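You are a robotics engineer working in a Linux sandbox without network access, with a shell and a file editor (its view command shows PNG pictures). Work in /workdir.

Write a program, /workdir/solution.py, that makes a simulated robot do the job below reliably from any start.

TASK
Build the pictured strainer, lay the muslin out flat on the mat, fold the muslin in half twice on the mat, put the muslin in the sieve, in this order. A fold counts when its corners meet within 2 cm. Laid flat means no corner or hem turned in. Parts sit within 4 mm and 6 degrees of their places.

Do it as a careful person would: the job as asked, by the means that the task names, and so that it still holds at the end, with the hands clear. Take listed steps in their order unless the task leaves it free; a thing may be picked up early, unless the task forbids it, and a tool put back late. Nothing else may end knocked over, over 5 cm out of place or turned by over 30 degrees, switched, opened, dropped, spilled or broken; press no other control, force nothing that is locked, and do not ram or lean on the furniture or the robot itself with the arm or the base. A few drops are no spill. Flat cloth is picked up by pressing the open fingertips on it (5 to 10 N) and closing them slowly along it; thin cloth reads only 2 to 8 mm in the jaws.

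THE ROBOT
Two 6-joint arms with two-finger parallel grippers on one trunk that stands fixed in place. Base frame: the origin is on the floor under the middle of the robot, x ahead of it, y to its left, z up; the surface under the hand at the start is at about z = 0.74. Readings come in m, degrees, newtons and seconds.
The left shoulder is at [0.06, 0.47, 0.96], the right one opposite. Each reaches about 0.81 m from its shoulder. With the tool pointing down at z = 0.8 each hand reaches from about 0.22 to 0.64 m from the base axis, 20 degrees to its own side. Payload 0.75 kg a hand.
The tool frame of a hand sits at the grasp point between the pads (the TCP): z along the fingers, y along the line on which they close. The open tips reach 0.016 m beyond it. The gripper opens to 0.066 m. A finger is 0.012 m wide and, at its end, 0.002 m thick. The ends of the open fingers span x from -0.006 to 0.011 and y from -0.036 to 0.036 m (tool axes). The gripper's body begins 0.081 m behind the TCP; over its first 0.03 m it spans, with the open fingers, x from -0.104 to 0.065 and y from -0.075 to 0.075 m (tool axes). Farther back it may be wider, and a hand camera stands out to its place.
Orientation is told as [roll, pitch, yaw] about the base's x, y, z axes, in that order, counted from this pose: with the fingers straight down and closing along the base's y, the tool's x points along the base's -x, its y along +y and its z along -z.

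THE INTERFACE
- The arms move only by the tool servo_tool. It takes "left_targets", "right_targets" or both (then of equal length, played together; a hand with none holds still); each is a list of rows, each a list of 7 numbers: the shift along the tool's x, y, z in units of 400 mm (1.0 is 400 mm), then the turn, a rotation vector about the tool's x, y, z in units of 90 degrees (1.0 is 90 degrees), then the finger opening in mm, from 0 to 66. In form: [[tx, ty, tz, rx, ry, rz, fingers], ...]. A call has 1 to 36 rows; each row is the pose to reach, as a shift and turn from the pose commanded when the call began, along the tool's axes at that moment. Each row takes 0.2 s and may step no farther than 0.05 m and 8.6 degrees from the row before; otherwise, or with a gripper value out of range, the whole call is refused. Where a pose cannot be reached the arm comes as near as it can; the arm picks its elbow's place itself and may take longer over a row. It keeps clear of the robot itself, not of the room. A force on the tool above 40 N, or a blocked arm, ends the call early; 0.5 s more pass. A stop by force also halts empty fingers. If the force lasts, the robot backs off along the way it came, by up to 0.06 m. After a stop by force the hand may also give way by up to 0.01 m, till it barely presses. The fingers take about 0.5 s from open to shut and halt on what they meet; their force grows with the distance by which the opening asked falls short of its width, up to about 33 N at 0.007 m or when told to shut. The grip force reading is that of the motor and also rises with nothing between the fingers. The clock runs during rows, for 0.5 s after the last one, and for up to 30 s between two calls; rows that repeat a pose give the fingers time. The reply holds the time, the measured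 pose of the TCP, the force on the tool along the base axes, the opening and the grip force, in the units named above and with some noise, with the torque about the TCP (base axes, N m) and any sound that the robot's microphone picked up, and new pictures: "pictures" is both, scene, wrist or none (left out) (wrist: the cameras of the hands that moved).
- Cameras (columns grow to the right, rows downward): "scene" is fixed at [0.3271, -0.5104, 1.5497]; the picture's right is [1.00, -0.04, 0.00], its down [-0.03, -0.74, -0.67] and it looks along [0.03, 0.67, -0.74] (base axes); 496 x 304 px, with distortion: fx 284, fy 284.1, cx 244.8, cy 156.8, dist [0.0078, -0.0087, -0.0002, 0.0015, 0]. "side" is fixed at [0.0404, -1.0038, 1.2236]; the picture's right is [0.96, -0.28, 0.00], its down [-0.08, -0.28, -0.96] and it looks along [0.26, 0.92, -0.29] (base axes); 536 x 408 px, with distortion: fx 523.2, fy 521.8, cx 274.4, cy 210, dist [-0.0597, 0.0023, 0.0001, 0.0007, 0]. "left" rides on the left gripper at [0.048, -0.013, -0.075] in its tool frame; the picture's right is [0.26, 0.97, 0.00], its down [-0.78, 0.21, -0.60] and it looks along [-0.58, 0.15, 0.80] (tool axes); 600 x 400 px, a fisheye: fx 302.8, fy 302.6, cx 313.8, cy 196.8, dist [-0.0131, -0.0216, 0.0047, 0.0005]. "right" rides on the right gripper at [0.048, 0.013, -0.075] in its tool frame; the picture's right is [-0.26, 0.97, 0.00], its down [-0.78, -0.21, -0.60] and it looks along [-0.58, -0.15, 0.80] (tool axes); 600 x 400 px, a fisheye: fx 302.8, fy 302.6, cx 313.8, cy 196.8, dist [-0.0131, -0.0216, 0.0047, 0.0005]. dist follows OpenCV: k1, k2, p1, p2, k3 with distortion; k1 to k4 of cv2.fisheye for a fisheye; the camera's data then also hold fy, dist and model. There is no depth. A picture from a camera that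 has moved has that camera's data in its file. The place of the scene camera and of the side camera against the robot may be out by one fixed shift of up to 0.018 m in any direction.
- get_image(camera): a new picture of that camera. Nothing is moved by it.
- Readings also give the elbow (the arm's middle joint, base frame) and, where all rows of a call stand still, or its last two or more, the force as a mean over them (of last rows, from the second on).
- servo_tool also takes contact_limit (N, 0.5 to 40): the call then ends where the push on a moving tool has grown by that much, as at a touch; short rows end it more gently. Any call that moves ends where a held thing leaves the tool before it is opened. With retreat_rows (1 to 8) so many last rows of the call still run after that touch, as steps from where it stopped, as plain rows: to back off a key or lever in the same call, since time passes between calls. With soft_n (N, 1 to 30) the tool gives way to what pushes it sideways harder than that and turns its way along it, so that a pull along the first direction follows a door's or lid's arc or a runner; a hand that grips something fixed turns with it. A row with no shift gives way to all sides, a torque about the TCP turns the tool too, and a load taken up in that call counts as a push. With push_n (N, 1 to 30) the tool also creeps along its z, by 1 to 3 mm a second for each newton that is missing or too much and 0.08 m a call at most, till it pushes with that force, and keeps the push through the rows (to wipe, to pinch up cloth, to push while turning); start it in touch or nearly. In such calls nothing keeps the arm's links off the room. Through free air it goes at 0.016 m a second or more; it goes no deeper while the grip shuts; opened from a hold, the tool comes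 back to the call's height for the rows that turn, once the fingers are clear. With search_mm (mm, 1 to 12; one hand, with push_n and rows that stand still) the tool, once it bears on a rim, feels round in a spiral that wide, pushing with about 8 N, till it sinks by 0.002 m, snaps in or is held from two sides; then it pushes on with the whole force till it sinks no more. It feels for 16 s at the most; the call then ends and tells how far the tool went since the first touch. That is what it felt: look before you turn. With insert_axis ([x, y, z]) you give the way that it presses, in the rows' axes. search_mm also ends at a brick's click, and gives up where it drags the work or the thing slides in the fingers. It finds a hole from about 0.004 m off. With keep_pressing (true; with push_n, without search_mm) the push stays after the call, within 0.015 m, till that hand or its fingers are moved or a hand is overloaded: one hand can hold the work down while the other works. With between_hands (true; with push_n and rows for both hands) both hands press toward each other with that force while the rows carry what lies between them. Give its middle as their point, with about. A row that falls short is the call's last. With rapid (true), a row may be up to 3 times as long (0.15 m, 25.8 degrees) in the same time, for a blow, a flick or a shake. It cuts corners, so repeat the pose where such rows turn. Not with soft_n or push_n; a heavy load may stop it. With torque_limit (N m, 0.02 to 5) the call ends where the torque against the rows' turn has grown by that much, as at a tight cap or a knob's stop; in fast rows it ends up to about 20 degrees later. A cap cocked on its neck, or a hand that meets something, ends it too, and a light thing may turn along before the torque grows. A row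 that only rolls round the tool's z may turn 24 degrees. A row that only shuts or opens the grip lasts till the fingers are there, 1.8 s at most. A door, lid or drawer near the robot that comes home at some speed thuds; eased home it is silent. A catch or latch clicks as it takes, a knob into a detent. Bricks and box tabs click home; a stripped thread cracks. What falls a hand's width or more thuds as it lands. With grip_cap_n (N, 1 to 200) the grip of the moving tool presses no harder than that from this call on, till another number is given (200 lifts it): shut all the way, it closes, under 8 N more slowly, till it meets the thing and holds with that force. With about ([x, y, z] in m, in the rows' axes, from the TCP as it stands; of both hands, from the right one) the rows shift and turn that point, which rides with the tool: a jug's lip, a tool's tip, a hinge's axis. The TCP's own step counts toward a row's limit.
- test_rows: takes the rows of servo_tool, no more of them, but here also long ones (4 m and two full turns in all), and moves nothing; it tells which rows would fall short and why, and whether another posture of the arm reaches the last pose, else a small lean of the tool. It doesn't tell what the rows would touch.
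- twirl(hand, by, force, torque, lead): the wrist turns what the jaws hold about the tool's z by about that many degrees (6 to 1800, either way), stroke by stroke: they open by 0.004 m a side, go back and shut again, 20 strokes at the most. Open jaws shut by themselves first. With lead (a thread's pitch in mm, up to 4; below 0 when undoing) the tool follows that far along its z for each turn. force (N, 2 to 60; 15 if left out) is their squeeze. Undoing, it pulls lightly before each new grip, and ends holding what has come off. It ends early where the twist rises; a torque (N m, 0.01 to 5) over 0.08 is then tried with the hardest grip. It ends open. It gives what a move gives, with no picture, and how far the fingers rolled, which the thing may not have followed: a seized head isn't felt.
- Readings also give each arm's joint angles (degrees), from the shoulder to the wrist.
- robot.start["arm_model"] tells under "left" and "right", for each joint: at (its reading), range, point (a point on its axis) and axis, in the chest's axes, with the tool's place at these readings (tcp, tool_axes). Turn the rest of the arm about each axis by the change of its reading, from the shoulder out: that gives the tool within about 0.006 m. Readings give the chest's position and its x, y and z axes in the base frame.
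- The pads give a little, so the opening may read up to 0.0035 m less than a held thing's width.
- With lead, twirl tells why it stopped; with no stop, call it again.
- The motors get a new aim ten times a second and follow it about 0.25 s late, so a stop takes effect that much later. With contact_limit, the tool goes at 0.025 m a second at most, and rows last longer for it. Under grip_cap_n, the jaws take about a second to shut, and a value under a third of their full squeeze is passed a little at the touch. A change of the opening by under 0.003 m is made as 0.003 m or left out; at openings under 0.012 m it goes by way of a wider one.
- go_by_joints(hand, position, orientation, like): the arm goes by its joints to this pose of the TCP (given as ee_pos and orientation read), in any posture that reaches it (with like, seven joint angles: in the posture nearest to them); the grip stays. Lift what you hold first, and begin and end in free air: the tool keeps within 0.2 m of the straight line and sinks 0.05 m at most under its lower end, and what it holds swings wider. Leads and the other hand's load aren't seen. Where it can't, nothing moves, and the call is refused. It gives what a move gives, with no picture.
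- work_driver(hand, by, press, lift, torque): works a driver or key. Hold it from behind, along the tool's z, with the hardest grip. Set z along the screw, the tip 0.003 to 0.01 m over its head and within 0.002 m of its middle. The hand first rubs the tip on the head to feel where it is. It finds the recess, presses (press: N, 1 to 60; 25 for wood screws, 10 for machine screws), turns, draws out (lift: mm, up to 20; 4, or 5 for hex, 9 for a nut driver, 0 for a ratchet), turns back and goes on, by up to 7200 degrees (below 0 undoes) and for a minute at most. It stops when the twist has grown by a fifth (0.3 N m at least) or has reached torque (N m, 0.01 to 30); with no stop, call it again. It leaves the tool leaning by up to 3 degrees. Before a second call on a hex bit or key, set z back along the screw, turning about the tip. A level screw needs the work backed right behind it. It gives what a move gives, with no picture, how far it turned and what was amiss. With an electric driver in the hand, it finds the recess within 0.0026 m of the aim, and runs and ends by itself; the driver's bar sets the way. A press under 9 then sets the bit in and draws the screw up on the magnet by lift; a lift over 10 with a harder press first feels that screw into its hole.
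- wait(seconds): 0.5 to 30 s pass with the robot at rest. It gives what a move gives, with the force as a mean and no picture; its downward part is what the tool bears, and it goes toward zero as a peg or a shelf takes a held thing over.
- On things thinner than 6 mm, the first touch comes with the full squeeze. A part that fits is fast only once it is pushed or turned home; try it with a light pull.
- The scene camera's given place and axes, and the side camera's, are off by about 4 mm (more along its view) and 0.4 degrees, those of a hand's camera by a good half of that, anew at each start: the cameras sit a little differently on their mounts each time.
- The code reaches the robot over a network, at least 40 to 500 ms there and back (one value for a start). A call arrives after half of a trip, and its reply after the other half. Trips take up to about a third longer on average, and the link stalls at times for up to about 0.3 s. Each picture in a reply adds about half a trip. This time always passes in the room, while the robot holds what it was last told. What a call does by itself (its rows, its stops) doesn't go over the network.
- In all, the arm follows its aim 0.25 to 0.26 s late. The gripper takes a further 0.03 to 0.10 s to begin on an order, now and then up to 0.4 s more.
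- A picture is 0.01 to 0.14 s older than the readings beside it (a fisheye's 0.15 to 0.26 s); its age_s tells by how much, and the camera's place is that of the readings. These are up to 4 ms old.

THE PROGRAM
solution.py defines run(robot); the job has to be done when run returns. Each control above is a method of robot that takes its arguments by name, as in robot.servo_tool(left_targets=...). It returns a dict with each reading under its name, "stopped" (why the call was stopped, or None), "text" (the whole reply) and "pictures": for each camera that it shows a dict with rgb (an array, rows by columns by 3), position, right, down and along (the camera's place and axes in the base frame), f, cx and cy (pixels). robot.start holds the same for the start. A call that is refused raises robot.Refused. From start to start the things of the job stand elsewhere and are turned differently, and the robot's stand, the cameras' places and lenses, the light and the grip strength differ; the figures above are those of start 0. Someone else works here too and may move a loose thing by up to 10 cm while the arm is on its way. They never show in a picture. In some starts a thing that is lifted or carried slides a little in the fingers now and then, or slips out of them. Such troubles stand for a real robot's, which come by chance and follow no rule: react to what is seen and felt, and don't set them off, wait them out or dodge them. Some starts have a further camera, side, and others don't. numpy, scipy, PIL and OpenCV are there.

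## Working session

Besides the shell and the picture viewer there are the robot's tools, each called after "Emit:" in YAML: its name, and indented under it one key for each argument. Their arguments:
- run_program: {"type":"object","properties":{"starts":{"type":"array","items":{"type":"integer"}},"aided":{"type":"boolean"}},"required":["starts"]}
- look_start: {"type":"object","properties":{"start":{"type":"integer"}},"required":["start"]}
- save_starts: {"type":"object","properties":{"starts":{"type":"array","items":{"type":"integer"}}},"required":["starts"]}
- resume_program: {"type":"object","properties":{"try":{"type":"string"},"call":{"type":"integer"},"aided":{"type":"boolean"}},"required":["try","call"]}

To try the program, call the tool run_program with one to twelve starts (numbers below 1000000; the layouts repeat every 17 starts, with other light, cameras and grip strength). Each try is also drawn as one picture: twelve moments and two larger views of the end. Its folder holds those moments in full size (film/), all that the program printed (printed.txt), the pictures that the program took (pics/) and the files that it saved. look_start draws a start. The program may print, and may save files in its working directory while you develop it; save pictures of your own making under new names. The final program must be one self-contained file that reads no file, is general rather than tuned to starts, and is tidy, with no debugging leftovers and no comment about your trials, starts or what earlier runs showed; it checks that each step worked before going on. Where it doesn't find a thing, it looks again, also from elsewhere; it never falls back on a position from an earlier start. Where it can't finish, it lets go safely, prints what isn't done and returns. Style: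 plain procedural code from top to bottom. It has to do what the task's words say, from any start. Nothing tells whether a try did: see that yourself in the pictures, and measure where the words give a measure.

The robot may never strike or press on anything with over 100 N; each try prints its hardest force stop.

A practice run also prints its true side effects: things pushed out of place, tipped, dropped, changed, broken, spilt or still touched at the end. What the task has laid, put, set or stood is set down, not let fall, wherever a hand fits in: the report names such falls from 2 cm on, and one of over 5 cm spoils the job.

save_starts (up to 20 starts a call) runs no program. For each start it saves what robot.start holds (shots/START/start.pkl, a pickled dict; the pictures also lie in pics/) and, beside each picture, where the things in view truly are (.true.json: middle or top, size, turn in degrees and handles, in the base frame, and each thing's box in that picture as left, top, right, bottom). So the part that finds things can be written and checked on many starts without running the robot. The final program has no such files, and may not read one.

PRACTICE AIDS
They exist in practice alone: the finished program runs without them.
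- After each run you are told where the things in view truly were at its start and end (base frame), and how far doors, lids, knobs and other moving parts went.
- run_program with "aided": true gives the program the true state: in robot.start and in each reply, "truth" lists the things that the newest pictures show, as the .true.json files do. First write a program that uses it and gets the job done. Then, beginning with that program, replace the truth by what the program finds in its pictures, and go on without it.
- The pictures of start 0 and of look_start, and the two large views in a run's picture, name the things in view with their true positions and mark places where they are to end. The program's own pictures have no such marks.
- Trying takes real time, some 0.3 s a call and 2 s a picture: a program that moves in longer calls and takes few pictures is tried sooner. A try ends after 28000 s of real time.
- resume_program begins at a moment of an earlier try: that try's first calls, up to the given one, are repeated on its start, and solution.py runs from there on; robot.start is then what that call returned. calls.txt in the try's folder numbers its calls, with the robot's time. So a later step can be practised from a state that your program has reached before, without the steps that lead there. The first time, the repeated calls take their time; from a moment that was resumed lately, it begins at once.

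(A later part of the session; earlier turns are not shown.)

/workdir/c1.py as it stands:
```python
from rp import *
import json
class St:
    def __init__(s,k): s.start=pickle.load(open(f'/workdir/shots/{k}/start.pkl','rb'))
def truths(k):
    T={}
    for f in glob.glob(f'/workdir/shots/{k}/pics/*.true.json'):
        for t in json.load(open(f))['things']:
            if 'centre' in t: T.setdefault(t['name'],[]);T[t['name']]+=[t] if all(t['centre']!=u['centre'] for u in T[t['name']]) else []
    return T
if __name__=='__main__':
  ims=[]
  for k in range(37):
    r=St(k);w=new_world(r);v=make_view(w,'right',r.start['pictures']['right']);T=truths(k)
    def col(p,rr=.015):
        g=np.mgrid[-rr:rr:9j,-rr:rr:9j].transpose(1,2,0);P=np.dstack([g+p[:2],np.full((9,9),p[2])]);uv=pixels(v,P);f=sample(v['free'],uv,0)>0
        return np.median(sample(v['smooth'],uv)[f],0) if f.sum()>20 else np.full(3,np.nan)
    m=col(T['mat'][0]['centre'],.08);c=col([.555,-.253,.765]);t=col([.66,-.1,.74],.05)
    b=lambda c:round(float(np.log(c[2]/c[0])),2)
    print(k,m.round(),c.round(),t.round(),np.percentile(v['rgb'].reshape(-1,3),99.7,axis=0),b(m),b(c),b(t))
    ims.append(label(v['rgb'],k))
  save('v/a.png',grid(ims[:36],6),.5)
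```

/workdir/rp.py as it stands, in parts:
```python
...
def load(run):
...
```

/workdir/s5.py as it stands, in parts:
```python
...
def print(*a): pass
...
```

```bash
cd /workdir && cat src/65_handle.py src/70_fold.py
```

```text
# ---------------------------------------------------------------- laying the muslin out

BEST_SKEW, IRON = 0.4, 2.5
SMOOTHING, SMOOTH_PUSH = (0.001, 0.059, 0.059), 4.0


def staleness(w, jut):
    """1 for a point where a hand lately let go or failed, else 0."""
    return float(any(np.linalg.norm((jut["point"] - point)[:2]) < 0.05 for point in w["held_at"]))


def trail_route(w, hand, T):
    """Poses that lift the muslin from the pinch at T and trail it down across the mat, toward the hand's side; or None."""
    along, yaw = np.array([0.0, SIDES[hand], 0.0]), split_turn(w[hand], T)[2]
    for nearer in np.arange(0.0, 0.1, 0.015):
        middle = place_of(w, "mat")[:3, 3] + [-0.6 * nearer, -0.025, 0.0]
        points = [tip_of(T) + UP * 0.25, middle + (nearer - 0.13) * along + UP * (0.35 - nearer),
                  middle + (nearer - 0.13) * along + UP * (0.27 - nearer), middle + 0.09 * along + UP * 0.05,
                  middle + 0.12 * along + UP * 0.006]
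        route = [hold_pose(w, hand, point, yaw) for point in points]
        if all(step is not None for step in route):
            return route
    return None


def draw_out(w, cloth):
    """Lift the muslin by one point of its outline, and lay it out lengthwise over the mat."""
    options = [(jut["turn"] + 2 * jut["likeness"] - 0.3 * (grasp["cost"] + skew ** 2) - staleness(w, jut)
                + w["chance"].uniform(0, 0.2), hand, grasp, jut)
               for hand in HANDS for jut in jutting_points(cloth) for skew in (0.0, 0.5, -0.5)
               for grasp in edge_grasps(w, hand, cloth, jut["point"], heading(jut["inward"] + skew), SCOOP)]
    for _, hand, grasp, jut in sorted(options, key=lambda option: -option[0]):
        route = trail_route(w, hand, grasp["held"])
        if route is not None:
            w["held_at"], w["doubled"] = [jut["point"]], False
            if pinch(w, {hand: grasp}):
                carry(w, {hand: route}, 0.035)
                w["held_at"] = []
                let_go(w, {hand: np.array([0.0, SIDES[hand], 0.0])})
            return


def lay_frame(w):
    mat = place_of(w, "mat")
    return upright(*mat[:3, 3], wrap(yaw_of(mat), np.pi / 2))


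def lay_route(w, hand, plan, grasp, width):
    """A hand's poses from holding the muslin up, `width` from the other hand, to having trailed it down; or None."""
    inset = abs(cross2(plan["span"], tip_of(grasp["held"]) - plan["pair"][hand]["point"]))
    end = SIDE / 2 - min(inset, 0.025) if plan["hem"] else 0.07
    across = min(width / 2 - 0.008, 0.108) - (hand == "right") * width
    yaw = split_turn(w[hand], grasp["held"])[2] + plan["swing"]
    route = [hold_pose(w, hand, apply(lay_frame(w), [plan["way"] * (end - behind), across, height]), yaw)
             for behind, height in ((0.27, 0.27), (0.235, 0.19), (0.065, 0.045), (0.0, 0.003))]
    return route if all(T is not None and abs(split_turn(w[hand], T)[2] - yaw) < 1 for T in route) else None


def plan_spread(w, cloth, pair, hem):
    """How both hands pinch these two points and lay the muslin down with the same side up, or None."""
    span = pair["left"]["point"] - pair["right"]["point"]
    plan = {"pair": pair, "hem": hem, "span": unit(span), "swing": wrap(yaw_of(lay_frame(w)) + np.pi / 2 - bearing(span)),
            "way": np.sign(cross2(span, cloth["middle"] - pair["right"]["point"]))}
    options = {hand: [dict(grasp, cost=grasp["cost"] + 2 * (skew - BEST_SKEW) ** 2)
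                      for skew in (BEST_SKEW, -0.4, 0.0, 0.8, 1.2, 1.57)
                      for grasp in edge_grasps(w, hand, cloth, pair[hand]["point"], -SIDES[hand] * heading(
                          bearing(span) - SIDES[hand] * plan["way"] * skew), pair[hand]["style"])] for hand in HANDS}
    tried = 0
    for both in sorted(((a, b) for a in options["left"] for b in options["right"]), key=lambda p: p[0]["cost"] + p[1]["cost"]):
        grasps = dict(zip(HANDS, both))
        held = {hand: grasp["held"] for hand, grasp in grasps.items()}
        if any(grasp.get("useless") for grasp in both) or clearance(w, held) < 0.006:
            continue
        width = np.linalg.norm(tip_of(held["left"]) - tip_of(held["right"]))
        routes = {hand: lay_route(w, hand, plan, grasps[hand], width) for hand in HANDS}
        for hand in HANDS:
            grasps[hand]["useless"] = routes[hand] is None
        if all(routes.values()):
            routes = {hand: [raised(held[hand], 0.17)] + routes[hand] for hand in HANDS}
            if tightest(w, held, routes) > 0.003:
                return dict(plan, grasps=grasps, routes=routes, cost=both[0]["cost"] + both[1]["cost"] + 0.5 * plan["swing"] ** 2)
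            tried += 1
            if tried > 4:
                break
    return None


def choose_spread(w, cloth):
    """The plan for the two points of the outline that are most like the ends of one hem, or None."""
    juts, outline, pairs = jutting_points(cloth), cloth["outline"], []
    for jut in juts:
        layered = cloth["share"] < 0.7 and not staleness(w, jut) and w["doubled"]
        jut["style"] = RIDGE if layered else SCOOP
    for first in juts:
        for second in juts:
            span = second["point"] - first["point"]
            length, count = np.linalg.norm(span), (second["index"] - first["index"]) % len(outline)
            if length < 0.15 or count > len(outline) / 2:
                continue
            bulge = np.abs(cross2(unit(span), np.roll(outline, -first["index"], 0)[:count] - first["point"][:2])).max()
            hem = bulge < 0.018 and 0.19 < length < 0.262
            stale = staleness(w, first), staleness(w, second)
            score = (first["likeness"] + second["likeness"] + 0.3 * (first["turn"] + second["turn"]) + 4 * length
                     + hem * (1 + 2 * max(first["likeness"], second["likeness"])) - 0.3 * sum(stale) - 4 * min(stale)
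                     + w["chance"].uniform(0, 0.2))
            pairs += [(score, dict(zip(HANDS, pair)), hem) for pair in ((first, second), (second, first))
                      if pair[0]["point"][1] - pair[1]["point"][1] > -0.06]
    best = None
    for score, pair, hem in sorted(pairs, key=lambda pair: -pair[0]):
        if best is not None and score < best["score"]:
            break
        plan = plan_spread(w, cloth, pair, hem)
        if plan is not None and (best is None or score - 0.3 * plan["cost"] > best["score"]):
            best = dict(plan, score=score - 0.3 * plan["cost"])
    return best


def hands_apart(w):
    return np.linalg.norm(tip_of(tool(w, "left")) - tip_of(tool(w, "right")))


def draw_taut(w, poses, step):
    """Move the hands apart from these poses until they lag."""
    along = tip_of(poses["left"]) - tip_of(poses["right"])
    for extra in np.arange(step, 0.25, step):
        move_hands(w, {hand: [shifted(poses[hand], SIDES[hand] * unit(along) * extra / 2)] for hand in HANDS}, step=0.012)
        lag = np.linalg.norm(along) + extra - hands_apart(w)
        print("stretch", round(hands_apart(w), 4), round(lag * 1e3, 1), w["left"]["opening"], w["right"]["opening"])  # DEV
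        if lag > 0.007 or hands_apart(w) > 1.3 * SIDE or not all(holds_cloth(w, hand) for hand in HANDS):
            break


def spread_out(w, plan):
    """Lift the muslin with both hands, draw it taut, and trail it down on the mat."""
    grasps, routes = plan["grasps"], plan["routes"]
    w["held_at"] = [jut["point"] for jut in plan["pair"].values()]
    if not pinch(w, grasps):
        return
    held = carry(w, {hand: routes[hand][:2] for hand in HANDS}, 0.035)
    if held:
        draw_taut(w, {hand: routes[hand][1] for hand in HANDS}, 0.014 if plan["hem"] else 0.022)
        w["doubled"] = hands_apart(w) > SIDE - 0.01
        plan["hem"] = not w["doubled"] and (plan["hem"] or hands_apart(w) > 0.18)
        taut = {hand: lay_route(w, hand, plan, grasps[hand], hands_apart(w) - 0.004) for hand in HANDS}
        routes = taut if all(taut.values()) else routes
    cloth_state(w, "hanging")  # DEV
    held = carry(w, {hand: routes[hand][-4:] for hand in HANDS}, 0.024)
    cloth_state(w, "down")  # DEV
    w["held_at"] = [tip_of(tool(w, hand)) for hand in HANDS]
    let_go(w, {hand: -rot(UP * plan["swing"]) @ grasps[hand]["way"] for hand in HANDS}, 0.036, IRON * held,
           {hand: routes[hand][-1] for hand in HANDS})


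def smoothing_stroke(w, corner, inward):
    """The best way to pin the muslin near a corner with one finger and stroke out over it with the other, or None."""
    options = []
    for hand in HANDS:
        for skew in (0.0, 0.35, -0.35, 0.65, -0.65):
            way = rot(UP * skew) @ inward
            edge = corner + 0.009 * (inward - way)
            options += [(grasp["cost"] + 2 * skew ** 2 + 0.2 * SIDES[hand] * inward[1], hand, grasp)
                        for grasp in grasps_at(w, hand, edge, way, SMOOTHING)
                        if fits(w, hand, shifted(grasp["pose"], -0.008 * way), 0.006)]
    return min(options, key=lambda option: option[0])[1:] if options else None


def smooth_corners(w, strokes):
    """Press the shut fingertips on the muslin and open them, so that the outer ones lay its corners down."""
    shut = {hand: closing_pose(grasp, 4.0) for hand, grasp in strokes.items()}
    come_over(w, shut, dict.fromkeys(strokes, [4.0]))
    touch_down(w, shut)
    goals, grips = {}, [*np.linspace(4.0, 58.0, 9)[1:], OPEN]
    for hand, grasp in strokes.items():
        sunk = miss_of(w, hand, shut[hand], TIP)[2]
        goals[hand] = [raised(closing_pose(grasp, grip), sunk) for grip in grips]
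    move_hands(w, goals, step=0.03, grip=dict.fromkeys(strokes, grips + [OPEN] * 3),
               forces={hand: -SMOOTH_PUSH * (UP + 0.3 * grasp["way"]) for hand, grasp in strokes.items()})
    print("smoothed", *[(h, miss_of(w, h, goals[h][-1], TIP) * 1e3, w[h]["force"]) for h in goals])  # DEV
    rise(w, strokes, 0.06)


def smooth_out(w, corners):
    """Stroke down those corners of the spread muslin that a hand can reach, two at a time where there is room."""
    corners = np.c_[corners, np.full(4, MAT_TOP)]
    strokes = [stroke for corner in sorted(corners, key=lambda corner: corner[0])
               if (stroke := smoothing_stroke(w, corner, unit(corners.mean(0) - corner)))]
    print("strokes", [(h, g["edge"][:2].round(2), round(g["cost"], 1)) for h, g in strokes])  # DEV
    while strokes:
        now = dict([strokes.pop(0)])
        if strokes and strokes[0][0] not in now:
            both = {**now, strokes[0][0]: strokes[0][1]}
            if clearance(w, {hand: grasp["held"] for hand, grasp in both.items()}) > 0.005:
                now = dict(both, **dict([strokes.pop(0)]))
        smooth_corners(w, now)
        cloth_state(w, "smoothed")  # DEV


# ---------------------------------------------------------------- folding

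MIDDLE_RIDGE = (0.001, 0.045, 0.023)
FOLD_SHORT, TAUT = 0.0, 0.002


def middle_routes(w, hand, spot, aside, way):
    """Ways for a hand to lift a point of the fold line and trail both halves down behind it: (cost, grasp, poses)."""
    end = spot + aside + way * (0.055 - (spot - place_of(w, "mat")[:3, 3]) @ way)
    points = [spot + UP * 0.11] + [end - way * behind + UP * height for behind, height in
                                   ((0.19, 0.13), (0.14, 0.098), (0.045, 0.04), (0.0, 0.008))]
    found = []
    for grasp in grasps_at(w, hand, spot - MIDDLE_RIDGE[2] * way, way, MIDDLE_RIDGE):
        route = [hold_pose(w, hand, point, split_turn(w[hand], grasp["pose"])[2]) for point in points]
        if all(T is not None for T in route):
            found.append((grasp["cost"] + max(np.linalg.norm(split_turn(w[hand], T)[:2]) for T in route), grasp, route))
    return found


def fold_first(w, corners):
    """Lift the flat muslin along its middle line, so that its halves hang together, and trail them down."""
    corners, plans = np.c_[corners, np.full(4, MAT_TOP)], []
    for k in range(4):
        a, b, c, d = np.roll(corners, -k, 0)
        left, right = sorted([(a + b) / 2, (c + d) / 2], key=lambda point: -point[1])
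        way = unit(np.cross(UP, a + b - c - d))
        along = unit(left - right)
        centring = along * ((place_of(w, "mat")[:3, 3] - corners.mean(0)) @ along - 0.008)
        for inset in (0.14, 0.2) if left[1] - right[1] > 0.5 * SIDE else ():
            plans += [(one[0] + other[0] + 3 * inset, way, {"left": one, "right": other})
                      for one in middle_routes(w, "left", left + inset * (right - left), centring + TAUT * along, way)
                      for other in middle_routes(w, "right", right + inset * (left - right), centring - TAUT * along, way)]
    for _, way, both in sorted(plans, key=lambda plan: plan[0]):
        grasps, routes = ({hand: both[hand][k] for hand in HANDS} for k in (1, 2))
        if tightest(w, {hand: grasps[hand]["pose"] for hand in HANDS}, routes) < 0.006:
            continue
        if not pinch(w, grasps):
            return False
        held = carry(w, {hand: routes[hand][:2] for hand in HANDS}, 0.025)
        cloth_state(w, "hanging")  # DEV
        held = carry(w, {hand: routes[hand][2:] for hand in HANDS}, 0.018) and held
        cloth_state(w, "down")  # DEV
        w["held_at"], w["doubled"], w["creased"] = [tip_of(tool(w, hand)) for hand in HANDS], True, way
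        let_go(w, dict.fromkeys(HANDS, way), 0.024)
        return held
    return False


def tipped(w, hand, R, point, way, angle):
    """A pose at the point, turned from the axes R by up to `angle` so that the fingers point back against `way`."""
    for own in np.arange(angle, -0.7, -0.05):
        T = at_tip(rot(np.cross(UP, way) * own) @ R, point)
        if fits(w, hand, T, 0.006):
            return T
    return None


def turning_route(w, hand, grasp, start, goal):
    """The poses that turn the edge pinched near `start` over onto `goal`, or None."""
    way, first = unit(goal - start), tip_of(grasp["held"])
    last = goal - (first - start) @ way * way - FOLD_SHORT * way + (first - start - (first - start) @ way * way)
    reach = (last - first) @ way / 2
    route = [tipped(w, hand, grasp["axes"], (first + last) / 2 - reach * np.cos(angle) * way
                    + UP * (0.01 + 0.75 * reach * np.sin(angle)), way, 0.8 * min(angle / 2.2, 1.0) - 0.3)
             for angle in np.linspace(0.6, np.pi, 7)]
    return route if all(T is not None for T in route) else None


def fold_second(w, corners):
    """Scoop up one end of the doubled muslin and turn it over onto the other."""
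    corners, plans = np.c_[corners, np.full(4, MAT_TOP)], []
    for k in range(4):
        a, b, c, d = np.roll(corners, -k, 0)
        share = 0.5 - 0.08 * np.sign((b - a) @ w["creased"])
        start, goal = a + share * (b - a), d + share * (c - d)
        way = unit(c + d - a - b)
        for hand in HANDS if np.linalg.norm(goal - start) > 0.8 * SIDE and on_one_level(w, start, way, SCOOP) else ():
            for grasp in grasps_at(w, hand, start, way, SCOOP):
                route = turning_route(w, hand, grasp, start, goal)
                if route is not None:
                    plans.append((grasp["cost"] + 2 * route[-1][:3, 2] @ way + (on_mat_by(w, start) < 0.008), hand, grasp, start, goal))
    if not plans:
        return False
    _, hand, grasp, start, goal = min(plans, key=lambda plan: plan[0])
    grasps = {hand: grasp}
    if not pinch(w, grasps):
        return False
    route = turning_route(w, hand, grasps[hand], start, goal) or turning_route(w, hand, grasp, start, goal)
    held = carry(w, {hand: route}, 0.014)
    cloth_state(w, "down")  # DEV
    w["held_at"], w["creases"] = [], [w["creased"], -grasp["way"]]
    let_go(w, {hand: grasp["way"]}, 0.03, poses={hand: raised(route[-1], -0.002)})
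    return held


def sieve_route(w, grasp):
    """The left hand's poses that take the hanging muslin over the sieve and trail it in, and the way it trails; or None."""
    sieve, routes = place_of(w, "sieve"), []
    floor = sieve[:3, 3] - UP * 0.03
    for way in (heading(yaw_of(sieve) + k * np.pi / 2) for k in range(4)):
        yaw = split_turn(w["left"], grasp["held"])[2] + wrap(bearing(way) - bearing(-grasp["way"]))
        lifted = np.r_[tip_of(grasp["held"])[:2], floor[2] + 0.18]
        points = [lifted] + [floor + way * ahead + UP * height for ahead, height in
                             ((-0.055, 0.18), (-0.055, 0.122), (-0.02, 0.098), (0.025, 0.055), (0.046, 0.014))]
        yaws = [split_turn(w["left"], grasp["held"])[2]] + [yaw] * 5
        route = [hold_pose(w, "left", point, own, blocks=False) for point, own in zip(points, yaws)]
        if all(T is not None for T in route) and abs(split_turn(w["left"], route[-1])[2] - yaw) < 1:
            routes.append((abs(yaw - yaws[0]) + 4 * np.linalg.norm(split_turn(w["left"], route[-1])[:2]), route, way))
    return min(routes, key=lambda option: option[0])[1:] if routes else None


def put_in_sieve(w, corners):
    """Scoop up the folded muslin by its last fold and lay it in the sieve; tell whether it arrived."""
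    corners = np.c_[corners, np.full(4, MAT_TOP)]
    own, other = w["creases"][::-1] if CARRY_BY != 1 else w["creases"]
    k = max(range(4), key=lambda k: (corners[k] + corners[k - 3]) @ own)
    a, b, c, d = np.roll(corners, -k, 0)
    edge = (a + b) / 2 + (CARRY_BY == 2) * 0.22 * (b - a) * np.sign((b - a) @ other)
    for grasp in sorted(grasps_at(w, "left", edge, unit(c + d - a - b), CARRY_SCOOP), key=lambda grasp: grasp["cost"]):
        plan = sieve_route(w, grasp)
        if plan is not None and pinch(w, {"left": grasp}):
            route, way = plan
            held = carry(w, {"left": route[:1]}, 0.025) and carry(w, {"left": route[1:2]}, 0.025)
            cloth_state(w, "hanging")  # DEV
            held = held and carry(w, {"left": route[2:]}, 0.012)
            cloth_state(w, "down")  # DEV
            set_grips(w, ["left"], 16.0)
            move(w, "left", shifted(tool(w, "left"), 0.006 * way + UP * 0.02), raised(tool(w, "left"), 0.1), grip=16.0, step=0.02)
            return held
    return False


CARRY_SCOOP, CARRY_BY = (-0.008, 0.026, 0.026), 0
```

```bash
cd /workdir && cat devc.py dev.py t5.py; echo ------; cat src_023/63_pinch.py
```

```text
LAYOUT = {(0.409, 0.009): 0, (0.404, 0.049): 1, (0.41, 0.046): 2, (0.428, 0.028): 3, (0.417, 0.051): 4, (0.396, 0.011): 5, (0.397, 0.057): 6, (0.42, 0.081): 7, (0.381, 0.051): 8, (0.424, 0.059): 9, (0.388, 0.019): 10, (0.423, 0.035): 11, (0.439, 0.06): 12, (0.403, 0.031): 13, (0.408, 0.027): 14, (0.409, 0.026): 15, (0.433, 0.051): 16}
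rad = np.radians
def truth(w, name):
    return [t for t in w["reply"].get("truth", []) if t["name"] == name and "centre" in t]
MAT_SHAPE = lambda e: silhouette(rectangle(.15, .15, 0, BLUER, .01), .004, e)
def cloth_state(w, tag=""):
    for t in truth(w, "muslin"):
        c = np.array(t["own_corners"]); w["true_corners"] = c; w["open"] = t.get("lies_open")
        print("  cloth", tag, t["own_corners"], t.get("lies_open"), t.get("top_z"), np.linalg.norm(c - np.roll(c, -1, 0), axis=1).round(3))
        return c
    print("  cloth", tag, "not in view"); return w["true_corners"]

def show_map(w, views, cloth, tr=(), box=(.18, .7, -.36, .26)):
    col = np.zeros(MAP_XY.shape[:2] + (3,)); n = np.zeros(MAP_XY.shape[:2])
    for v in views:
        c, s = overhead(v, .745); col += c * s[..., None]; n += s
    im = np.ascontiguousarray((col / np.maximum(n, 1)[..., None]).clip(0, 255).astype(np.uint8))
    P = lambda p: tuple(np.round((np.asarray(p[:2]) - MAP_START) / CELL).astype(int)[::-1].tolist())
    if cloth:
        for p in cloth['outline']: cv2.circle(im, P(p), 0, (255, 0, 0))
        for j in jutting_points(cloth):
            cv2.line(im, P(j['point']), P(j['point'] + .02 * heading(j['inward'])), (0, 160, 0), 1); cv2.circle(im, P(j['point']), int(2 + 6 * j['likeness']), (0, 160, 0), 1)
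    for t in tr:
        if t['name'] == 'muslin':
            for c in t['own_corners']: cv2.drawMarker(im, P(c), (255, 0, 255), cv2.MARKER_TILTED_CROSS, 7)
    w["_map"] = (im, P, box, "%.2f" % cloth['share'] if cloth else '-')
def save_map(w, marks=(), text=""):
    im, P, box, t = w.pop("_map"); im = im.copy()
    for p in marks: cv2.line(im, P(p[0]), P(p[1]), (0, 0, 255), 5)
    a, b = P([box[0], box[2]]), P([box[1], box[3]])
    im = np.ascontiguousarray(im[a[1]:b[1], a[0]:b[0]][::-1, ::-1]); cv2.putText(im, "%d: %s %s" % (len(_LOG), t, text), (4, 18), 0, .55, (255, 0, 0), 2)
    cv2.imwrite("map_%03d.png" % len(_LOG), im[..., ::-1])
_find_cloth = find_cloth
def find_cloth(w, views):
    c = _find_cloth(w, views); show_map(w, views, c, w["reply"].get("truth", [])); return c
_pinch = pinch
def pinch(w, grasps):
    if "_map" in w: save_map(w, [[apply(g["pose"], TIP + [0, s * opening_for(g) / 2000, 0]) for s in (-1, 1)] for g in grasps.values()])
    r = _pinch(w, grasps); cloth_state(w, "pinched"); return r
def checkpoint(w, tag):
    print("checkpoint", tag); _pickle.dump({k: v for k, v in w.items() if k not in ("robot", "reply", "_map", "last_fit")}, open("ck_%03d.pkl" % len(_LOG), "wb"))
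def aided_start(robot):
    w = new_world(robot); w["chance"] = np.random.default_rng(int(robot.start["left_ee_pos"][0] * 1e4)); w["true_corners"] = None
    mat, base = truth(w, "mat")[0], truth(w, "strainer base")[0]; sv = [t for t in truth(w, "sieve") if t["centre"][2] > .75][0]; w["var"] = LAYOUT[tuple(mat["centre"][:2])]
    for hand in HANDS: reset_aim(w, hand)
    assume(w, "mat", upright(*mat["centre"][:2], .744, wrap(rad(mat["yaw"]), np.pi / 2)), .0004, .0004, .005)
    w["blocks"]["strainer"] = (upright(*base["centre"][:2], .868, rad(base["yaw"])), .122, .096)
    w["blocks"]["sieve"] = (upright(*base["centre"][:2], .892, rad(base["yaw"])), .088, .088)
    m = place_of(w, "mat")[:3, 3]; w["cloth_limit"] = base["centre"][1] - .125
    for v in watch(w, {h: watch_pose(w, h, m, SIDES[h] * 1.0, .33, .55) for h in HANDS}): observe(w, v, "mat", mat_shape)
    for v in watch(w, {h: watch_pose(w, h, m, -SIDES[h] * 1.75, .4, .42) for h in HANDS}): observe(w, v, "mat", mat_shape)
    feel_height(w, {h: hold_pose(w, h, apply(lay_frame(w), [-.03, SIDES[h] * .1, 0]), yaw_of(lay_frame(w))) for h in HANDS}, MAT_TOP)
    w["held_at"] = []; w["doubled"] = False; w["true_sieve"] = sv
    return w

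def resumed(robot, path):
    w = _pickle.load(open("/workdir/runs/" + path, "rb")); w["robot"] = robot; take_readings(w, robot.start)
    for h in HANDS: reset_aim(w, h)
    return w
_SHOTS = []
def snap(w, hand, point, tag, size=70, view=None):
    v = view or look(w, hand); u = pixels(v, np.array(point))
    im = cv2.resize(cv2.getRectSubPix(v["rgb"], (2 * size, 2 * size), tuple(map(float, u))), (220, 220), interpolation=cv2.INTER_CUBIC)
    im = np.ascontiguousarray((255 * (im[::-1, ::-1] / 255.) ** 1.5).astype(np.uint8)); cv2.putText(im, tag, (3, 14), 0, .5, (255, 0, 0), 1); _SHOTS.append(im)
    M = np.zeros((220 * ((len(_SHOTS) + 7) // 8), 1760, 3), np.uint8)
    for k, i in enumerate(_SHOTS): M[k // 8 * 220:k // 8 * 220 + 220, k % 8 * 220:k % 8 * 220 + 220] = i
    cv2.imwrite("snaps.png", M[..., ::-1])

def variant():
    import os
    for k in range(99):
        try: os.close(os.open("/workdir/lock/%d" % k, os.O_CREAT | os.O_EXCL)); print("variant", k, _time.time()); return k
        except FileExistsError: pass

def see(w, target):
    cloth = look_at_cloth(w, target); cloth_state(w, "seen %.2f" % cloth["share"])
    corners, miss = four_sides(cloth); gaps = corner_gaps(cloth)[1]
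    print("quad", miss, side_lengths(corners), "gaps", (gaps * 1e3).round())
    return cloth, corners, miss, gaps

TRUE_NAME = {"base": "strainer base", "dish": "drip dish", "can": "catch can", "hopper": "tin hopper", "sieve": "sieve", "mat": "mat", **dict.fromkeys(POSTS, "strainer post")}
def part_state(w, name, tag, held=None):
    T = tool(w, "left") @ held if held is not None else place_of(w, name); th = THINGS[name]
    c = apply(T, [0, 0, (th["above"] - th["below"]) / 2]); b = truth(w, "strainer base"); ts = truth(w, TRUE_NAME[name])
    if not ts: print("  true", name, tag, "not in view"); return
    t = min(ts, key=lambda t: np.linalg.norm(t["centre"] - c))
    if b: w["true_base"] = b[0]
    b = w["true_base"]; B = upright(*b["centre"][:2], .756, rad(b["yaw"])); own = place_of(w, "base"); own = upright(*own[:3, 3], yaw_of(B) + wrap(yaw_of(own) - yaw_of(B), np.pi))
    print("  true", name, tag, "in base", (apply(inv(B), t["centre"]) * 1e3).round(1), "yaw", wrap(rad(t["yaw"] - b["yaw"]), th["period"] or 7).round(3), "tilt", t.get("tilt"), "believed", (apply(inv(own), c) * 1e3).round(1), "tilt", np.degrees(np.arccos(min(T[2, 2], 1))).round(1), "base", b["centre"], b["yaw"])

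# ---- development wrapper
import pickle as _pickle, traceback as _tb, time as _time, builtins as _b
_LOG = []
_OUT = []
_NOW = {"t": 0}
def print(*a):
    _OUT.append("[%3d %5.1f] " % (len(_LOG), _NOW["t"]) + " ".join(str(np.round(x, 4)) if isinstance(x, (np.ndarray, float)) else str(x) for x in a))
def _strip(r):
    r = dict(r); r["pictures"] = {c: {k: v for k, v in p.items() if k != "rgb"} for c, p in r.get("pictures", {}).items()}
    return r
class _Rec:
    def __init__(s, robot): s.r = robot; s.start = robot.start; s.Refused = robot.Refused
    def __getattr__(s, name):
        def call(**k):
            try: r = getattr(s.r, name)(**k)
            except s.Refused as e:
                _LOG.append((name, k, {"refused": str(e)})); print("REFUSED", name, str(e)); raise
            _LOG.append((name, k, _strip(r))); _NOW["t"] = r.get("t", _NOW["t"])
            if r.get("stopped"): print("stopped:", r["stopped"])
            return r
        return call
_run = run
def run(robot):
    np.set_printoptions(precision=4, suppress=True, linewidth=200)
    t0 = _time.time(); c0 = _time.process_time()
    try: _run(_Rec(robot))
    except Exception: _OUT.append(_tb.format_exc()); _b.print(_OUT[-1][-400:])
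    _pickle.dump((_strip(robot.start), _LOG), open("log.pkl", "wb"))
    open("log.txt", "w").write("\n".join(_OUT) + "\n")
    _b.print("wall %.0f cpu %.0f" % (_time.time() - t0, _time.process_time() - c0), _OUT[-1][-150:] if _OUT else "")

_close = close_on_cloth
def close_on_cloth(w, grasps):
    _close(w, grasps)
    if w.get("_folding"):
        for h in grasps: snap(w, h, tip_of(tool(w, h)), "up %.1f" % (w[h]["opening"] * 1e3), 100)
def close_up(w, corners):
    h = "right" if corners.mean(0)[1] < .03 else "left"; c = w["true_corners"]
    for p in ([c.mean(0)] if np.ptp(c, axis=0).max() < .1 else []):
        v = watch(w, {h: watch_pose(w, h, p, -SIDES[h] * 1.0, .17), HANDS[h == "left"]: park(w, HANDS[h == "left"])})[0]; snap(w, h, p, "stack", 90, v)
def run(robot):
    global BEST_SKEW, IRON, CARRY_BY, TAUT
    w = aided_start(robot); m = place_of(w, "mat")[:3, 3]; v = w["var"]
    BEST_SKEW = [.1, .7][v % 2]; CARRY_BY = v % 3; TAUT = [.001, .004][v // 6 % 2]
    target = np.array([.52, -.22, MAT_TOP]); flat = smoothed = False
    for k in range(11):
        checkpoint(w, k)
        cloth, corners, miss, gaps = see(w, target)
        flat = smoothed and cloth["share"] > .98 and gaps.max() < .009 and side_lengths(corners).min() > .23
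        if flat or k == 10 or _NOW["t"] > 370: break
        if not smoothed and cloth["share"] > .94 and gaps.max() < .024:
            print("SMOOTH"); smooth_out(w, corner_gaps(cloth)[0]); smoothed = True; w["held_at"] = []; continue
        smoothed = False
        plan = choose_spread(w, cloth) if cloth["middle"][1] > -.15 else None
        if plan: print("plan", plan["score"], plan["hem"], plan["way"], [g["lean"] for g in plan["grasps"].values()]); spread_out(w, plan)
        else: draw_out(w, cloth)
        target = m + [0, -.02, 0] if cloth_state(w).mean(0)[1] > -.15 else cloth["middle"]
    if flat or cloth["share"] > .96 and gaps.max() < .015:
        for step in (fold_first, fold_second):
            checkpoint(w, "fold"); print("fold plan"); w["_folding"] = step is fold_second
            if not step(w, corners): return
            cloth, corners, miss, gaps = see(w, target)
        close_up(w, corners)
        checkpoint(w, "sieve"); sv = w["true_sieve"]
        assume(w, "sieve", upright(*sv["centre"][:2], .774, rad(sv["yaw"])))
        put_in_sieve(w, corners); cloth_state(w, "end"); w["robot"].get_image(camera="scene")
    if "_map" in w: save_map(w)
------


# ---------------------------------------------------------------- pinching the muslin
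# A style tells where the outer and the inner finger start and where they meet, counted inward from the muslin's edge.
# A scoop sweeps the outer finger along the mat against the inner one, and takes all layers by a short tab;
# a ridge has both fingers on the cloth, and gathers its top layer alone.

SCOOP, WIDE_SCOOP, RIDGE = (-0.007, 0.021, 0.021), (-0.009, 0.035, 0.035), (0.006, 0.048, 0.027)
PINCH_PUSH, HEM_INSET = 7.0, 0.008


def level_pose(w, hand, spot, yaw):
    """The most upright pose that fits with both fingertips level on the spot at this yaw, and its cost; or None."""
    for pitch in sorted(np.radians(np.arange(-50, 51, 5)), key=abs):
        T = raised(at_tip(tool_axes(yaw, pitch), spot), 0.006 * abs(np.sin(pitch)))
        if fits(w, hand, T, 0.008) and fits(w, hand, raised(T, 0.04), 0.008):
            return (pitch / 0.6) ** 2 + 0.1 * wrap(yaw - outward(w, hand, spot)) ** 2, T
    return None


def grasps_at(w, hand, edge, way, style):
    """The ways for a hand to pinch in this style from the edge point inward along `way`."""
    outer, inner, meet = style
    spot = edge + (outer + inner) / 2 * way
    spot[2] = (MAT_TOP if on_mat_by(w, edge + inner * way) > 0 else TABLE) + 0.001
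    tilt = 0.0 if outer > 0 else 0.06 if (on_mat_by(w, edge + outer * way) > 0) == (spot[2] > MAT_TOP) else 0.03
    found = []
    for option in (level_pose(w, hand, spot, bearing(way) + flip) for flip in (-np.pi / 2, np.pi / 2)):
        if option is not None:
            T = at_tip(rot(np.cross(way, UP) * tilt) @ option[1][:3, :3], tip_of(option[1]))
            found.append({"cost": option[0], "pose": T, "way": way, "style": style,
                          "held": shifted(T, (meet - (outer + inner) / 2) * way)})
    return found


def on_one_level(w, edge, way, style):
    """Whether the mat's edge leaves the fingers free to close in this style."""
    outer, inner = (on_mat_by(w, edge + far * way) for far in style[:2])
    return max(outer, inner) < -0.006 or inner > 0.006 and outer > (0.001 if style[0] > 0 else -0.016)


def edge_grasps(w, hand, cloth, point, way, style):
    """The ways for a hand to pinch the muslin's edge near a point, closing along `way`."""
    for aside in sorted(np.arange(-0.024, 0.025, 0.002), key=abs):
        track = [point + aside * np.cross(UP, way) + far * way for far in np.arange(-0.01, 0.02, 0.001)]
        edge = next((spot for spot in track if depth_in(cloth, spot) > 0.0005), None)
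        if edge is None or depth_in(cloth, edge + style[1] * way) < HEM_INSET:
            continue
        for extra, own in enumerate([style] + [tuple(np.add(RIDGE, deeper)) for deeper in np.arange(0.0, 0.035, 0.006)]):
            if on_one_level(w, edge, way, own):
                return [dict(grasp, cost=grasp["cost"] + 20 * abs(aside) + 0.6 * extra + (extra > 0))
                        for grasp in grasps_at(w, hand, edge, way, own)]
        break
    return []


def widened(grasp):
    """The grasp to try where this one came up empty."""
    outer, inner, meet = grasp["style"]
    style = WIDE_SCOOP if outer < 0 else (outer - 0.007, inner + 0.007, meet)
    return dict(grasp, style=style, pose=shifted(grasp["pose"], (style[0] + style[1] - outer - inner) / 2 * grasp["way"]),
                held=shifted(grasp["held"], (style[2] - meet) * grasp["way"]))


def opening_for(grasp):
    return 1000 * (grasp["style"][1] - grasp["style"][0])


def holds_cloth(w, hand):
    return w[hand]["opening"] > 0.0008


def close_on_cloth(w, grasps):
    """Press the open fingertips down, close them slowly, and lift a little."""
    touch_down(w, {hand: grasp["pose"] for hand, grasp in grasps.items()})
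    press(w, PINCH_PUSH, {hand: [opening_for(grasp)] for hand, grasp in grasps.items()})
    for h, g in grasps.items(): print('pressed', h, g["style"], miss_of(w, h, g["pose"], TIP) * 1e3, w[h]['force'], np.degrees(split_turn(w[h], g["pose"])).round())  # DEV
    goals, grips = {}, {}
    for hand, grasp in grasps.items():
        wide = opening_for(grasp)
        grips[hand] = [*np.linspace(wide, 13.0, 6), 0.0, 0.0, 0.0]
        sunk = miss_of(w, hand, grasp["pose"], TIP)[2]
        goals[hand] = [raised(between(grasp["pose"], grasp["held"], 1 - grip / wide), sunk) for grip in grips[hand][1:7]]
    if not move_hands(w, goals, step=0.012, grip=grips, force=PINCH_PUSH):
        press(w, PINCH_PUSH, dict.fromkeys(grasps, [0.0] * 2))
    for h, g in grasps.items(): print('shut', h, w[h]['opening'], miss_of(w, h, g["held"], TIP) * 1e3, w[h]['force'])  # DEV
    for _ in range(3):
        if move_hands(w, {hand: [raised(grasp["held"], 0.025)] for hand, grasp in grasps.items()}, step=0.012, grip=0.0):
            break
    print('lifted', [w[h]['opening'] for h in grasps])  # DEV
    regain_aims(w, grasps)


def pinch(w, grasps):
    """Take the muslin with these grasps, widening those that come up empty; tell whether all hands hold it."""
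    for hand in HANDS:
        if hand not in grasps:
            travel(w, {hand: park(w, hand)})
    travel(w, {hand: raised(grasp["pose"], 0.09) for hand, grasp in grasps.items()},
           {hand: [raised(grasp["pose"], 0.014)] for hand, grasp in grasps.items()},
           grip={hand: [opening_for(grasp)] for hand, grasp in grasps.items()}, learn=True)
    close_on_cloth(w, grasps)
    empty = {hand: widened(grasp) for hand, grasp in grasps.items() if not holds_cloth(w, hand)}
    if empty and clearance(w, {hand: grasp["pose"] for hand, grasp in empty.items()}) > 0:
        grasps.update(empty)
        move_hands(w, {hand: [raised(grasp["pose"], 0.016)] for hand, grasp in empty.items()},
                   grip={hand: [opening_for(grasp)] for hand, grasp in empty.items()})
        close_on_cloth(w, empty)
    if all(holds_cloth(w, hand) for hand in grasps):
        return True
    move_hands(w, {hand: [raised(grasp["held"], 0.003)] for hand, grasp in grasps.items()}, step=0.012)
    let_go(w, {hand: -grasp["way"] for hand, grasp in grasps.items()})
    return False


def carry(w, routes, step):
    """Take the muslin along the routes; if it slips, go on with what is still held. Tell whether it all arrived."""
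    if not move_hands(w, routes, step=step) and any(holds_cloth(w, hand) for hand in routes):
        regain_aims(w, routes)
        move_hands(w, {hand: route[-1:] for hand, route in routes.items()}, step=step)
    return all(holds_cloth(w, hand) for hand in routes)


def let_go(w, aways, stroke=0.03, force=0.0, poses=None):
    """Open the fingers and stroke them off the muslin, each hand its own way, so that the tab it held lies down."""
    poses = poses or {hand: tool(w, hand) for hand in aways}
    set_grips(w, aways, 16.0)
    ends = {}
    for hand, away in aways.items():
        steps = [shifted(poses[hand], share * stroke * away) for share in (1.0, 0.75, 0.5, 0.25, 0.0)]
        ends[hand] = next((T for T in steps if fits(w, hand, T, 0.002)), steps[-1])
    for goals, options in (({hand: [T] for hand, T in ends.items()}, {"step": 0.008, "force": force}),
                           ({hand: [raised(T, 0.07)] for hand, T in ends.items()}, {})):
        for _ in range(3):
            if move_hands(w, goals, grip=16.0, **options):
                break
        print("stroked", *[(h, miss_of(w, h, goals[h][0], TIP) * 1e3, w[h]["force"]) for h in goals]) if options else 0  # DEV
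```

```bash
cd /workdir && ls start0/pics shots/0 shots/0/pics 2>/dev/null | head -40; python3 -c "
import json,glob
for f in sorted(glob.glob('shots/0/**/*.true.json',recursive=True))[:1]:
    d=json.load(open(f)); 
    for t in (d if isinstance(d,list) else d.get('things',d)): print(t)
"; cat fake2.py
```

```text
shots/0:
pics
start.pkl

shots/0/pics:
000_left.json
000_left.png
000_left.true.json
000_right.json
000_right.png
000_right.true.json
000_scene.json
000_scene.png
000_scene.true.json
000_side.json
000_side.png
000_side.true.json

start0/pics:
000_left.json
000_left.png
000_right.json
000_right.png
000_scene.json
000_scene.png
000_side.json
000_side.png
{'name': 'strainer base', 'centre': [0.333, 0.348, 0.748], 'size': [0.244, 0.17, 0.016], 'yaw': -89.0, 'tilt': 0, 'foot_top_z': [0.74, 0.756], 'box': [159, -87, 409, 80]}
{'name': 'drip dish', 'centre': [0.591, 0.543, 0.76], 'size': [0.078, 0.078, 0.024], 'yaw': -85.0, 'tilt': 0, 'foot_top_z': [0.748, 0.772], 'box': [334, 166, 385, 217]}
{'name': 'catch can', 'centre': [0.506, 0.571, 0.774], 'size': [0.056, 0.056, 0.052], 'yaw': -85.0, 'tilt': 0, 'foot_top_z': [0.748, 0.8], 'box': [377, 128, 421, 180]}
{'name': 'strainer post', 'centre': [0.512, 0.687, 0.81], 'size': [0.018, 0.018, 0.122], 'yaw': -85.0, 'tilt': 0, 'foot_top_z': [0.749, 0.871], 'box': [454, 168, 470, 181]}
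{'name': 'strainer post', 'centre': [0.516, 0.642, 0.81], 'size': [0.018, 0.018, 0.122], 'yaw': -85.0, 'tilt': 0, 'foot_top_z': [0.749, 0.871]}
{'name': 'strainer post', 'centre': [0.571, 0.692, 0.81], 'size': [0.018, 0.018, 0.122], 'yaw': -85.0, 'tilt': 0, 'foot_top_z': [0.749, 0.871], 'box': [448, 219, 472, 253]}
{'name': 'strainer post', 'centre': [0.575, 0.647, 0.81], 'size': [0.018, 0.018, 0.122], 'yaw': -85.0, 'tilt': 0, 'foot_top_z': [0.749, 0.871]}
{'name': 'tin hopper', 'centre': [0.332, 0.662, 0.784], 'size': [0.24, 0.192, 0.064], 'yaw': -89.0, 'tilt': 0, 'foot_top_z': [0.752, 0.816], 'box': [388, -48, 600, 167]}
{'name': 'sieve', 'centre': [0.544, 0.368, 0.757], 'size': [0.176, 0.176, 0.034], 'yaw': -97.0, 'tilt': 0, 'foot_top_z': [0.74, 0.774], 'box': [193, 52, 338, 208]}
{'name': 'muslin', 'centre': [0.555, -0.253, 0.754], 'corners': [[0.624, -0.298, 0.751], [0.629, -0.221, 0.741], [0.499, -0.207, 0.741], [0.484, -0.272, 0.753]], 'top_z': 0.789, 'own_corners': [[0.544, -0.183, 0.741], [0.49, -0.228, 0.741], [0.584, -0.291, 0.767], [0.629, -0.221, 0.741]], 'lies_open': 0.22, 'box': [-10, 53, 28, 123]}
{'name': 'mat', 'top': [0.409, 0.009, 0.744], 'size': [0.3, 0.3], 'yaw': -74.0}
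{'name': 'sieve', 'top': [0.544, 0.368, 0.744], 'size': [0.158, 0.158], 'yaw': -97.0}
{'name': 'mat', 'centre': [0.409, 0.009, 0.742], 'size': [0.3, 0.3, 0.004], 'yaw': -74.0, 'tilt': 0, 'foot_top_z': [0.74, 0.744], 'box': [-11, -110, 213, 134]}
{'name': 'hopper board', 'centre': [0.332, 0.662, 0.772], 'size': [0.22, 0.19, 0.064], 'yaw': -89.0, 'tilt': 0, 'foot_top_z': [0.74, 0.804], 'box': [386, -37, 502, 109]}
{'name': 'leg board', 'centre': [0.549, 0.605, 0.75], 'size': [0.23, 0.16, 0.02], 'yaw': -85.0, 'tilt': 0, 'foot_top_z': [0.74, 0.76], 'box': [322, 111, 482, 218]}
"""kinematic stand-in with a ray-cast picture of the rigid parts"""
import sys,pickle,numpy as np,cv2,os,json,glob
src=open('/workdir/solution.py').read();G={};exec(compile(src,'solution.py','exec'),G);globals().update({k:v for k,v in G.items() if k not in('print','__builtins__')})
from c1 import truths
def tinted(n):
    t=tints(np.array([140.,178,205]))+THINGS[n]['tint'];return tuple(np.exp(t[2]+np.array([t[0],0,t[1]]))-6)
WOOD,OR,YE,GR,WH=[tinted(n) for n in('post 1','base','dish','sieve','hopper')]
def box(h,z0,z1,c,at=(0,0),holes=()): return ('b',h,z0,z1,c,at,holes)
def cyl(r,z0,z1,c,holes=()): return ('c',(r,r),z0,z1,c,(0,0),holes)
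BODY={'mat':[box((.15,.15),-.004,0,(105,105,105))],'base':[box((.122,.085),-.016,0,OR,holes=[(*h[:2],.0065) for h in HOLES]+[(0,0,.041)]),box((.118,.08),-.016,-.006,(120,80,60))],
 'dish':[cyl(.039,-.024,0,YE,[(0,0,.036)]),cyl(.036,-.024,-.021,(200,160,30))],'can':[cyl(.028,-.052,0,tinted('can'),[(0,0,.025)]),cyl(.025,-.052,-.049,(170,170,170))],
 'post':[cyl(.009,-.1,0,WOOD),cyl(.006,-.111,.009,WOOD),cyl(.0045,0,.011,WOOD)],
 'hopper':[box((.12,.096),-.002,0,WH,holes=[(*h[:2],.007) for h in HOLES]),box((.04,.04),-.03,-.002,WH)]+[box((.0015,.05),0,.01,(190,190,190),(s*.0925,0)) for s in(-1,1)]+[box((.05,.0015),0,.01,(190,190,190),(0,s*.0925)) for s in(-1,1)],
 'sieve':[box((.0045,.088),-.034,0,GR,(s*.0835,0)) for s in(-1,1)]+[box((.088,.0045),-.034,0,GR,(0,s*.0835)) for s in(-1,1)]+[box((.079,.079),-.034,-.03,(130,135,140))],
 'board':[box((.115,.08),-.008,0,WOOD),box((.04,.048),0,.012,WOOD,(-.0625,0))],'stand':[box((.11,.095),-.008,0,WOOD)]}
def render(p,cam,things):
    uv=np.stack(np.indices((400,600))[::-1],-1).astype(float);d=sight_lines(dict(p,camera=cam),uv).reshape(-1,3).astype(np.float32);o=cam[:3,3]
    im=np.tile(np.float32([140,178,205]),(len(d),1));best=np.full(len(d),9,np.float32)
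    for n,T in things.items():
        R=T[:3,:3];oo=R.T@(o-T[:3,3]);body=BODY[n.split()[0]];rad_=max(np.linalg.norm([b[1][0]+abs(b[5][0]),b[1][1]+abs(b[5][1]),max(-b[2],b[3])]) for b in body)
        dd=d@R.astype(np.float32);idx=np.flatnonzero(np.linalg.norm(np.cross(dd,oo),axis=1)<rad_);dd=dd[idx]+1e-9
        for kind,h,z0,z1,c,at,holes in body:
            O=oo-[*at,0];tz=np.sort(np.c_[(z0-O[2])/dd[:,2],(z1-O[2])/dd[:,2]],1)
            def circ(x,y,r):
                a=(dd[:,:2]**2).sum(1);b=dd[:,:2]@(O[:2]-[x,y]);q=b*b-a*(((O[:2]-[x,y])**2).sum()-r*r);s=np.sqrt(np.maximum(q,0));return np.where(q>0,(-b-s)/a,9),np.where(q>0,(-b+s)/a,-9)
            if kind=='b':
                t=np.sort(np.stack([(-np.array(h)-O[:2])/dd[:,:2],(np.array(h)-O[:2])/dd[:,:2]],-1),-1);a,b=t[...,0].max(1),t[...,1].min(1)
            else: a,b=circ(0,0,h[0])
            t0,t1=np.maximum(a,tz[:,0]),np.minimum(b,tz[:,1]);sh=np.where(a>tz[:,0],.75,1.)
            for hole in holes:
                a,b=circ(*hole);ins=(a<t0)&(t0<b);t0=np.where(ins,b,t0);sh=np.where(ins,.6,sh)
            hit=(t0<t1)&(t0>0)&(t0<best[idx]);best[idx[hit]]=t0[hit];im[idx[hit]]=sh[hit,None]*c
    return cv2.GaussianBlur(im.reshape(400,600,3),(0,0),.8).astype(np.uint8)
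class Fake:
    class Refused(Exception): pass
    def __init__(s,k,events=None):
        s.start=pickle.load(open(f'/workdir/shots/{k}/start.pkl','rb'));T=truths(k);s.th={};s.events=events or (lambda s:0)
        for n in THINGS:
            t=T[TRUE_NAME[n]];t=[x for x in t if 'centre' in x][int(n[-1])-1 if n in POSTS else 0];s.th[n]=upright(*t['centre'][:2],THINGS[n]['top'],np.radians(t['yaw']))
        s.th['board']=raised(s.th['dish'],-.024)@upright(-.065,-.036,0);s.th['stand']=raised(s.th['hopper'],-.058)
        s.start['truth']=s.truth();s.w=new_world(s);s.aim={h:s.w[h]['read'] for h in HANDS};s.op={h:.066 for h in HANDS};s.t=0;s.q={h:s.w[h]['q'] for h in HANDS};s.held=None;s.np=0
        s.err=np.random.default_rng(k).normal(size=6)*np.radians([.6,.6,.6,2,2,2])
    def truth(s): return [dict(name=TRUE_NAME[n],centre=apply(T,[0,0,(THINGS[n]['above']-THINGS[n]['below'])/2]).round(4).tolist(),yaw=round(float(np.degrees(yaw_of(T))),1),tilt=0) for n,T in s.th.items() if n in THINGS]
    def pic(s,h):
        p=dict(s.start['pictures'][h]);p['rgb']=render(p,s.true[h]@s.w[h]['mount'],s.th);s.np+=1
        v=make_view(dict(s.w,**{h:dict(s.w[h],opening=s.op[h])}),h,p);cv2.imwrite('p%03d.png'%len(G['_LOG']),(p['rgb']*v['free'][...,None])[...,::-1]);return p
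    def floor(s):
        if not s.held: return .744-tip_of(s.true['left'])[2]
        n,H=s.held;T=s.true['left']@H;B=s.th['base'];loc=apply(inv(B),T[:3,3])
        if np.abs(loc[:2]).max()>.11: return -1
        foot=apply(inv(B)@T,[0,0,-.1 if n in POSTS else 0])
        if n in POSTS: z=.1 if np.linalg.norm(HOLES[:,:2]-foot[:2],axis=1).min()<.0018 else .111
        else: z={'dish':.018,'can':.049,'hopper':.102,'sieve':.136}[n]
        return z-loc[2]
    def reply(s,hands=(),pictures='none'):
        r={'t':s.t,'stopped':None,'text':''};s.true=getattr(s,'true',{})
        for h in HANDS:
            q=solve_joints(s.w[h],s.aim[h],s.q[h])
            if q is None: q=s.q[h];r['text']+=h+' hand out of reach';print('OUT OF REACH',len(G['_LOG']))
            if ((q<s.w[h]['range'][:,0])|(q>s.w[h]['range'][:,1])).any(): print('JOINT LIMIT',len(G['_LOG']),h,np.degrees(q))
            s.q[h]=q;q=q+softness(s.w[h],q)[0];e=s.err*(h=='left');s.true[h]=chain(s.w[h],q+e)[0]
            if h=='left' and s.floor()>0: s.true[h]=raised(s.true[h],s.floor());q=solve_joints(s.w[h],s.true[h],q+e)-e
            T=chain(s.w[h],q)[0];R=T[:3,:3]@DOWN
            r.update({h+'_ee_pos':T[:3,3],h+'_orientation':np.degrees([np.arctan2(R[2,1],R[2,2]),-np.arcsin(R[2,0]),np.arctan2(R[1,0],R[0,0])]),h+'_joint angles':np.insert(np.degrees(q),2,0),h+'_wrist_force':[0,0,0],h+'_grasp_force':0})
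        L=s.true['left']
        if s.held: s.th[s.held[0]]=L@s.held[1]
        if s.op['left']>.022 or s.held and s.op['left']>s.width+.003: s.held=None
        elif not s.held and s.op['left']<.002:
            for n in THINGS:
                p=apply(inv(s.th[n]),tip_of(L));d=np.linalg.norm(p[:2]) if not THINGS[n]['period'] else np.abs(p[:2]).max()
                want={'dish':.0375,'can':.0265,'hopper':.0925,'sieve':.0835,'post':0}.get(n.split()[0],9)
                if abs(d-want)<.009 and -.04<p[2]<THINGS[n]['above']: s.held=(n,inv(L)@s.th[n]);s.width={'post':.017,'sieve':.008}.get(n.split()[0],.002)
        if s.held: s.op['left']=s.width
        s.events(s)
        r.update({h+'_opening':s.op[h] for h in HANDS});r['truth']=s.truth()
        r['pictures']={h:s.pic(h) for h in hands} if pictures in('wrist','both') else {}
        return r
    def go_by_joints(s,hand,position,orientation,like):
        r,p,y=np.radians(orientation);s.aim[hand]=pose(tool_axes(y,p,r),position);s.t+=1;return s.reply()
    def get_image(s,camera): return {'pictures':{camera:s.pic(camera)} if camera in HANDS else {}}
    def wait(s,seconds): return s.reply()
    def servo_tool(s,pictures='none',**k):
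        hs=[h for h in HANDS if h+'_targets' in k];A={h:s.aim[h] for h in hs};worst=(1,'')
        for i in range(len(k[hs[0]+'_targets'])):
            for h in hs:
                r=np.array(k[h+'_targets'][i]);T=A[h]@from6(np.r_[r[:3]*.4,r[3:6]*np.pi/2]);d=to6(inv(s.aim[h])@T)
                assert np.linalg.norm(d[:3])<.05 and np.linalg.norm(d[3:])<.15,d
                s.aim[h]=T;s.op[h]=r[6]/1e3;q=solve_joints(s.w[h],T,s.q[h]);s.q[h]=s.q[h] if q is None else q
            L=chain(s.w['left'],s.q['left']+s.err+softness(s.w['left'],s.q['left'])[0])[0];B=arm_balls(s.w,'left',L)[1:]
            for n in THINGS:
                if (not s.held or n!=s.held[0]) and not(n in POSTS and np.linalg.norm((L-s.th[n])[:2,3])<.02):
                    blk=(raised(s.th[n],THINGS[n]['above']),*THINGS[n]['half']);worst=min(worst,(room_left(B,[blk]),n))
                    if s.held and n not in('mat','base') and (L@s.held[1])[2,3]-THINGS[s.held[0]]['below']<blk[0][2,3]-.003 and beyond_block(blk,footprint(s.held[0],L@s.held[1])*1).min()==0 and np.linalg.norm((L@s.held[1]-s.th['base'])[:2,3])>.006: worst=min(worst,(-.001,'held '+n))
            s.t+=.2
        if worst[0]<0: print('CLASH call',len(G['_LOG']),worst)
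        s.t+=.7;return s.reply(hs,pictures)
def go(k,events=None):
    os.makedirs(f'/tmp/fk/{k}',exist_ok=True);os.chdir(f'/tmp/fk/{k}');[os.remove(f) for f in glob.glob('*')]
    G['_LOG'].clear();G['_OUT'].clear();print('start',k);G['run'](Fake(k,events))
if __name__=='__main__':
    for k in map(int,sys.argv[1:]): go(k)
```

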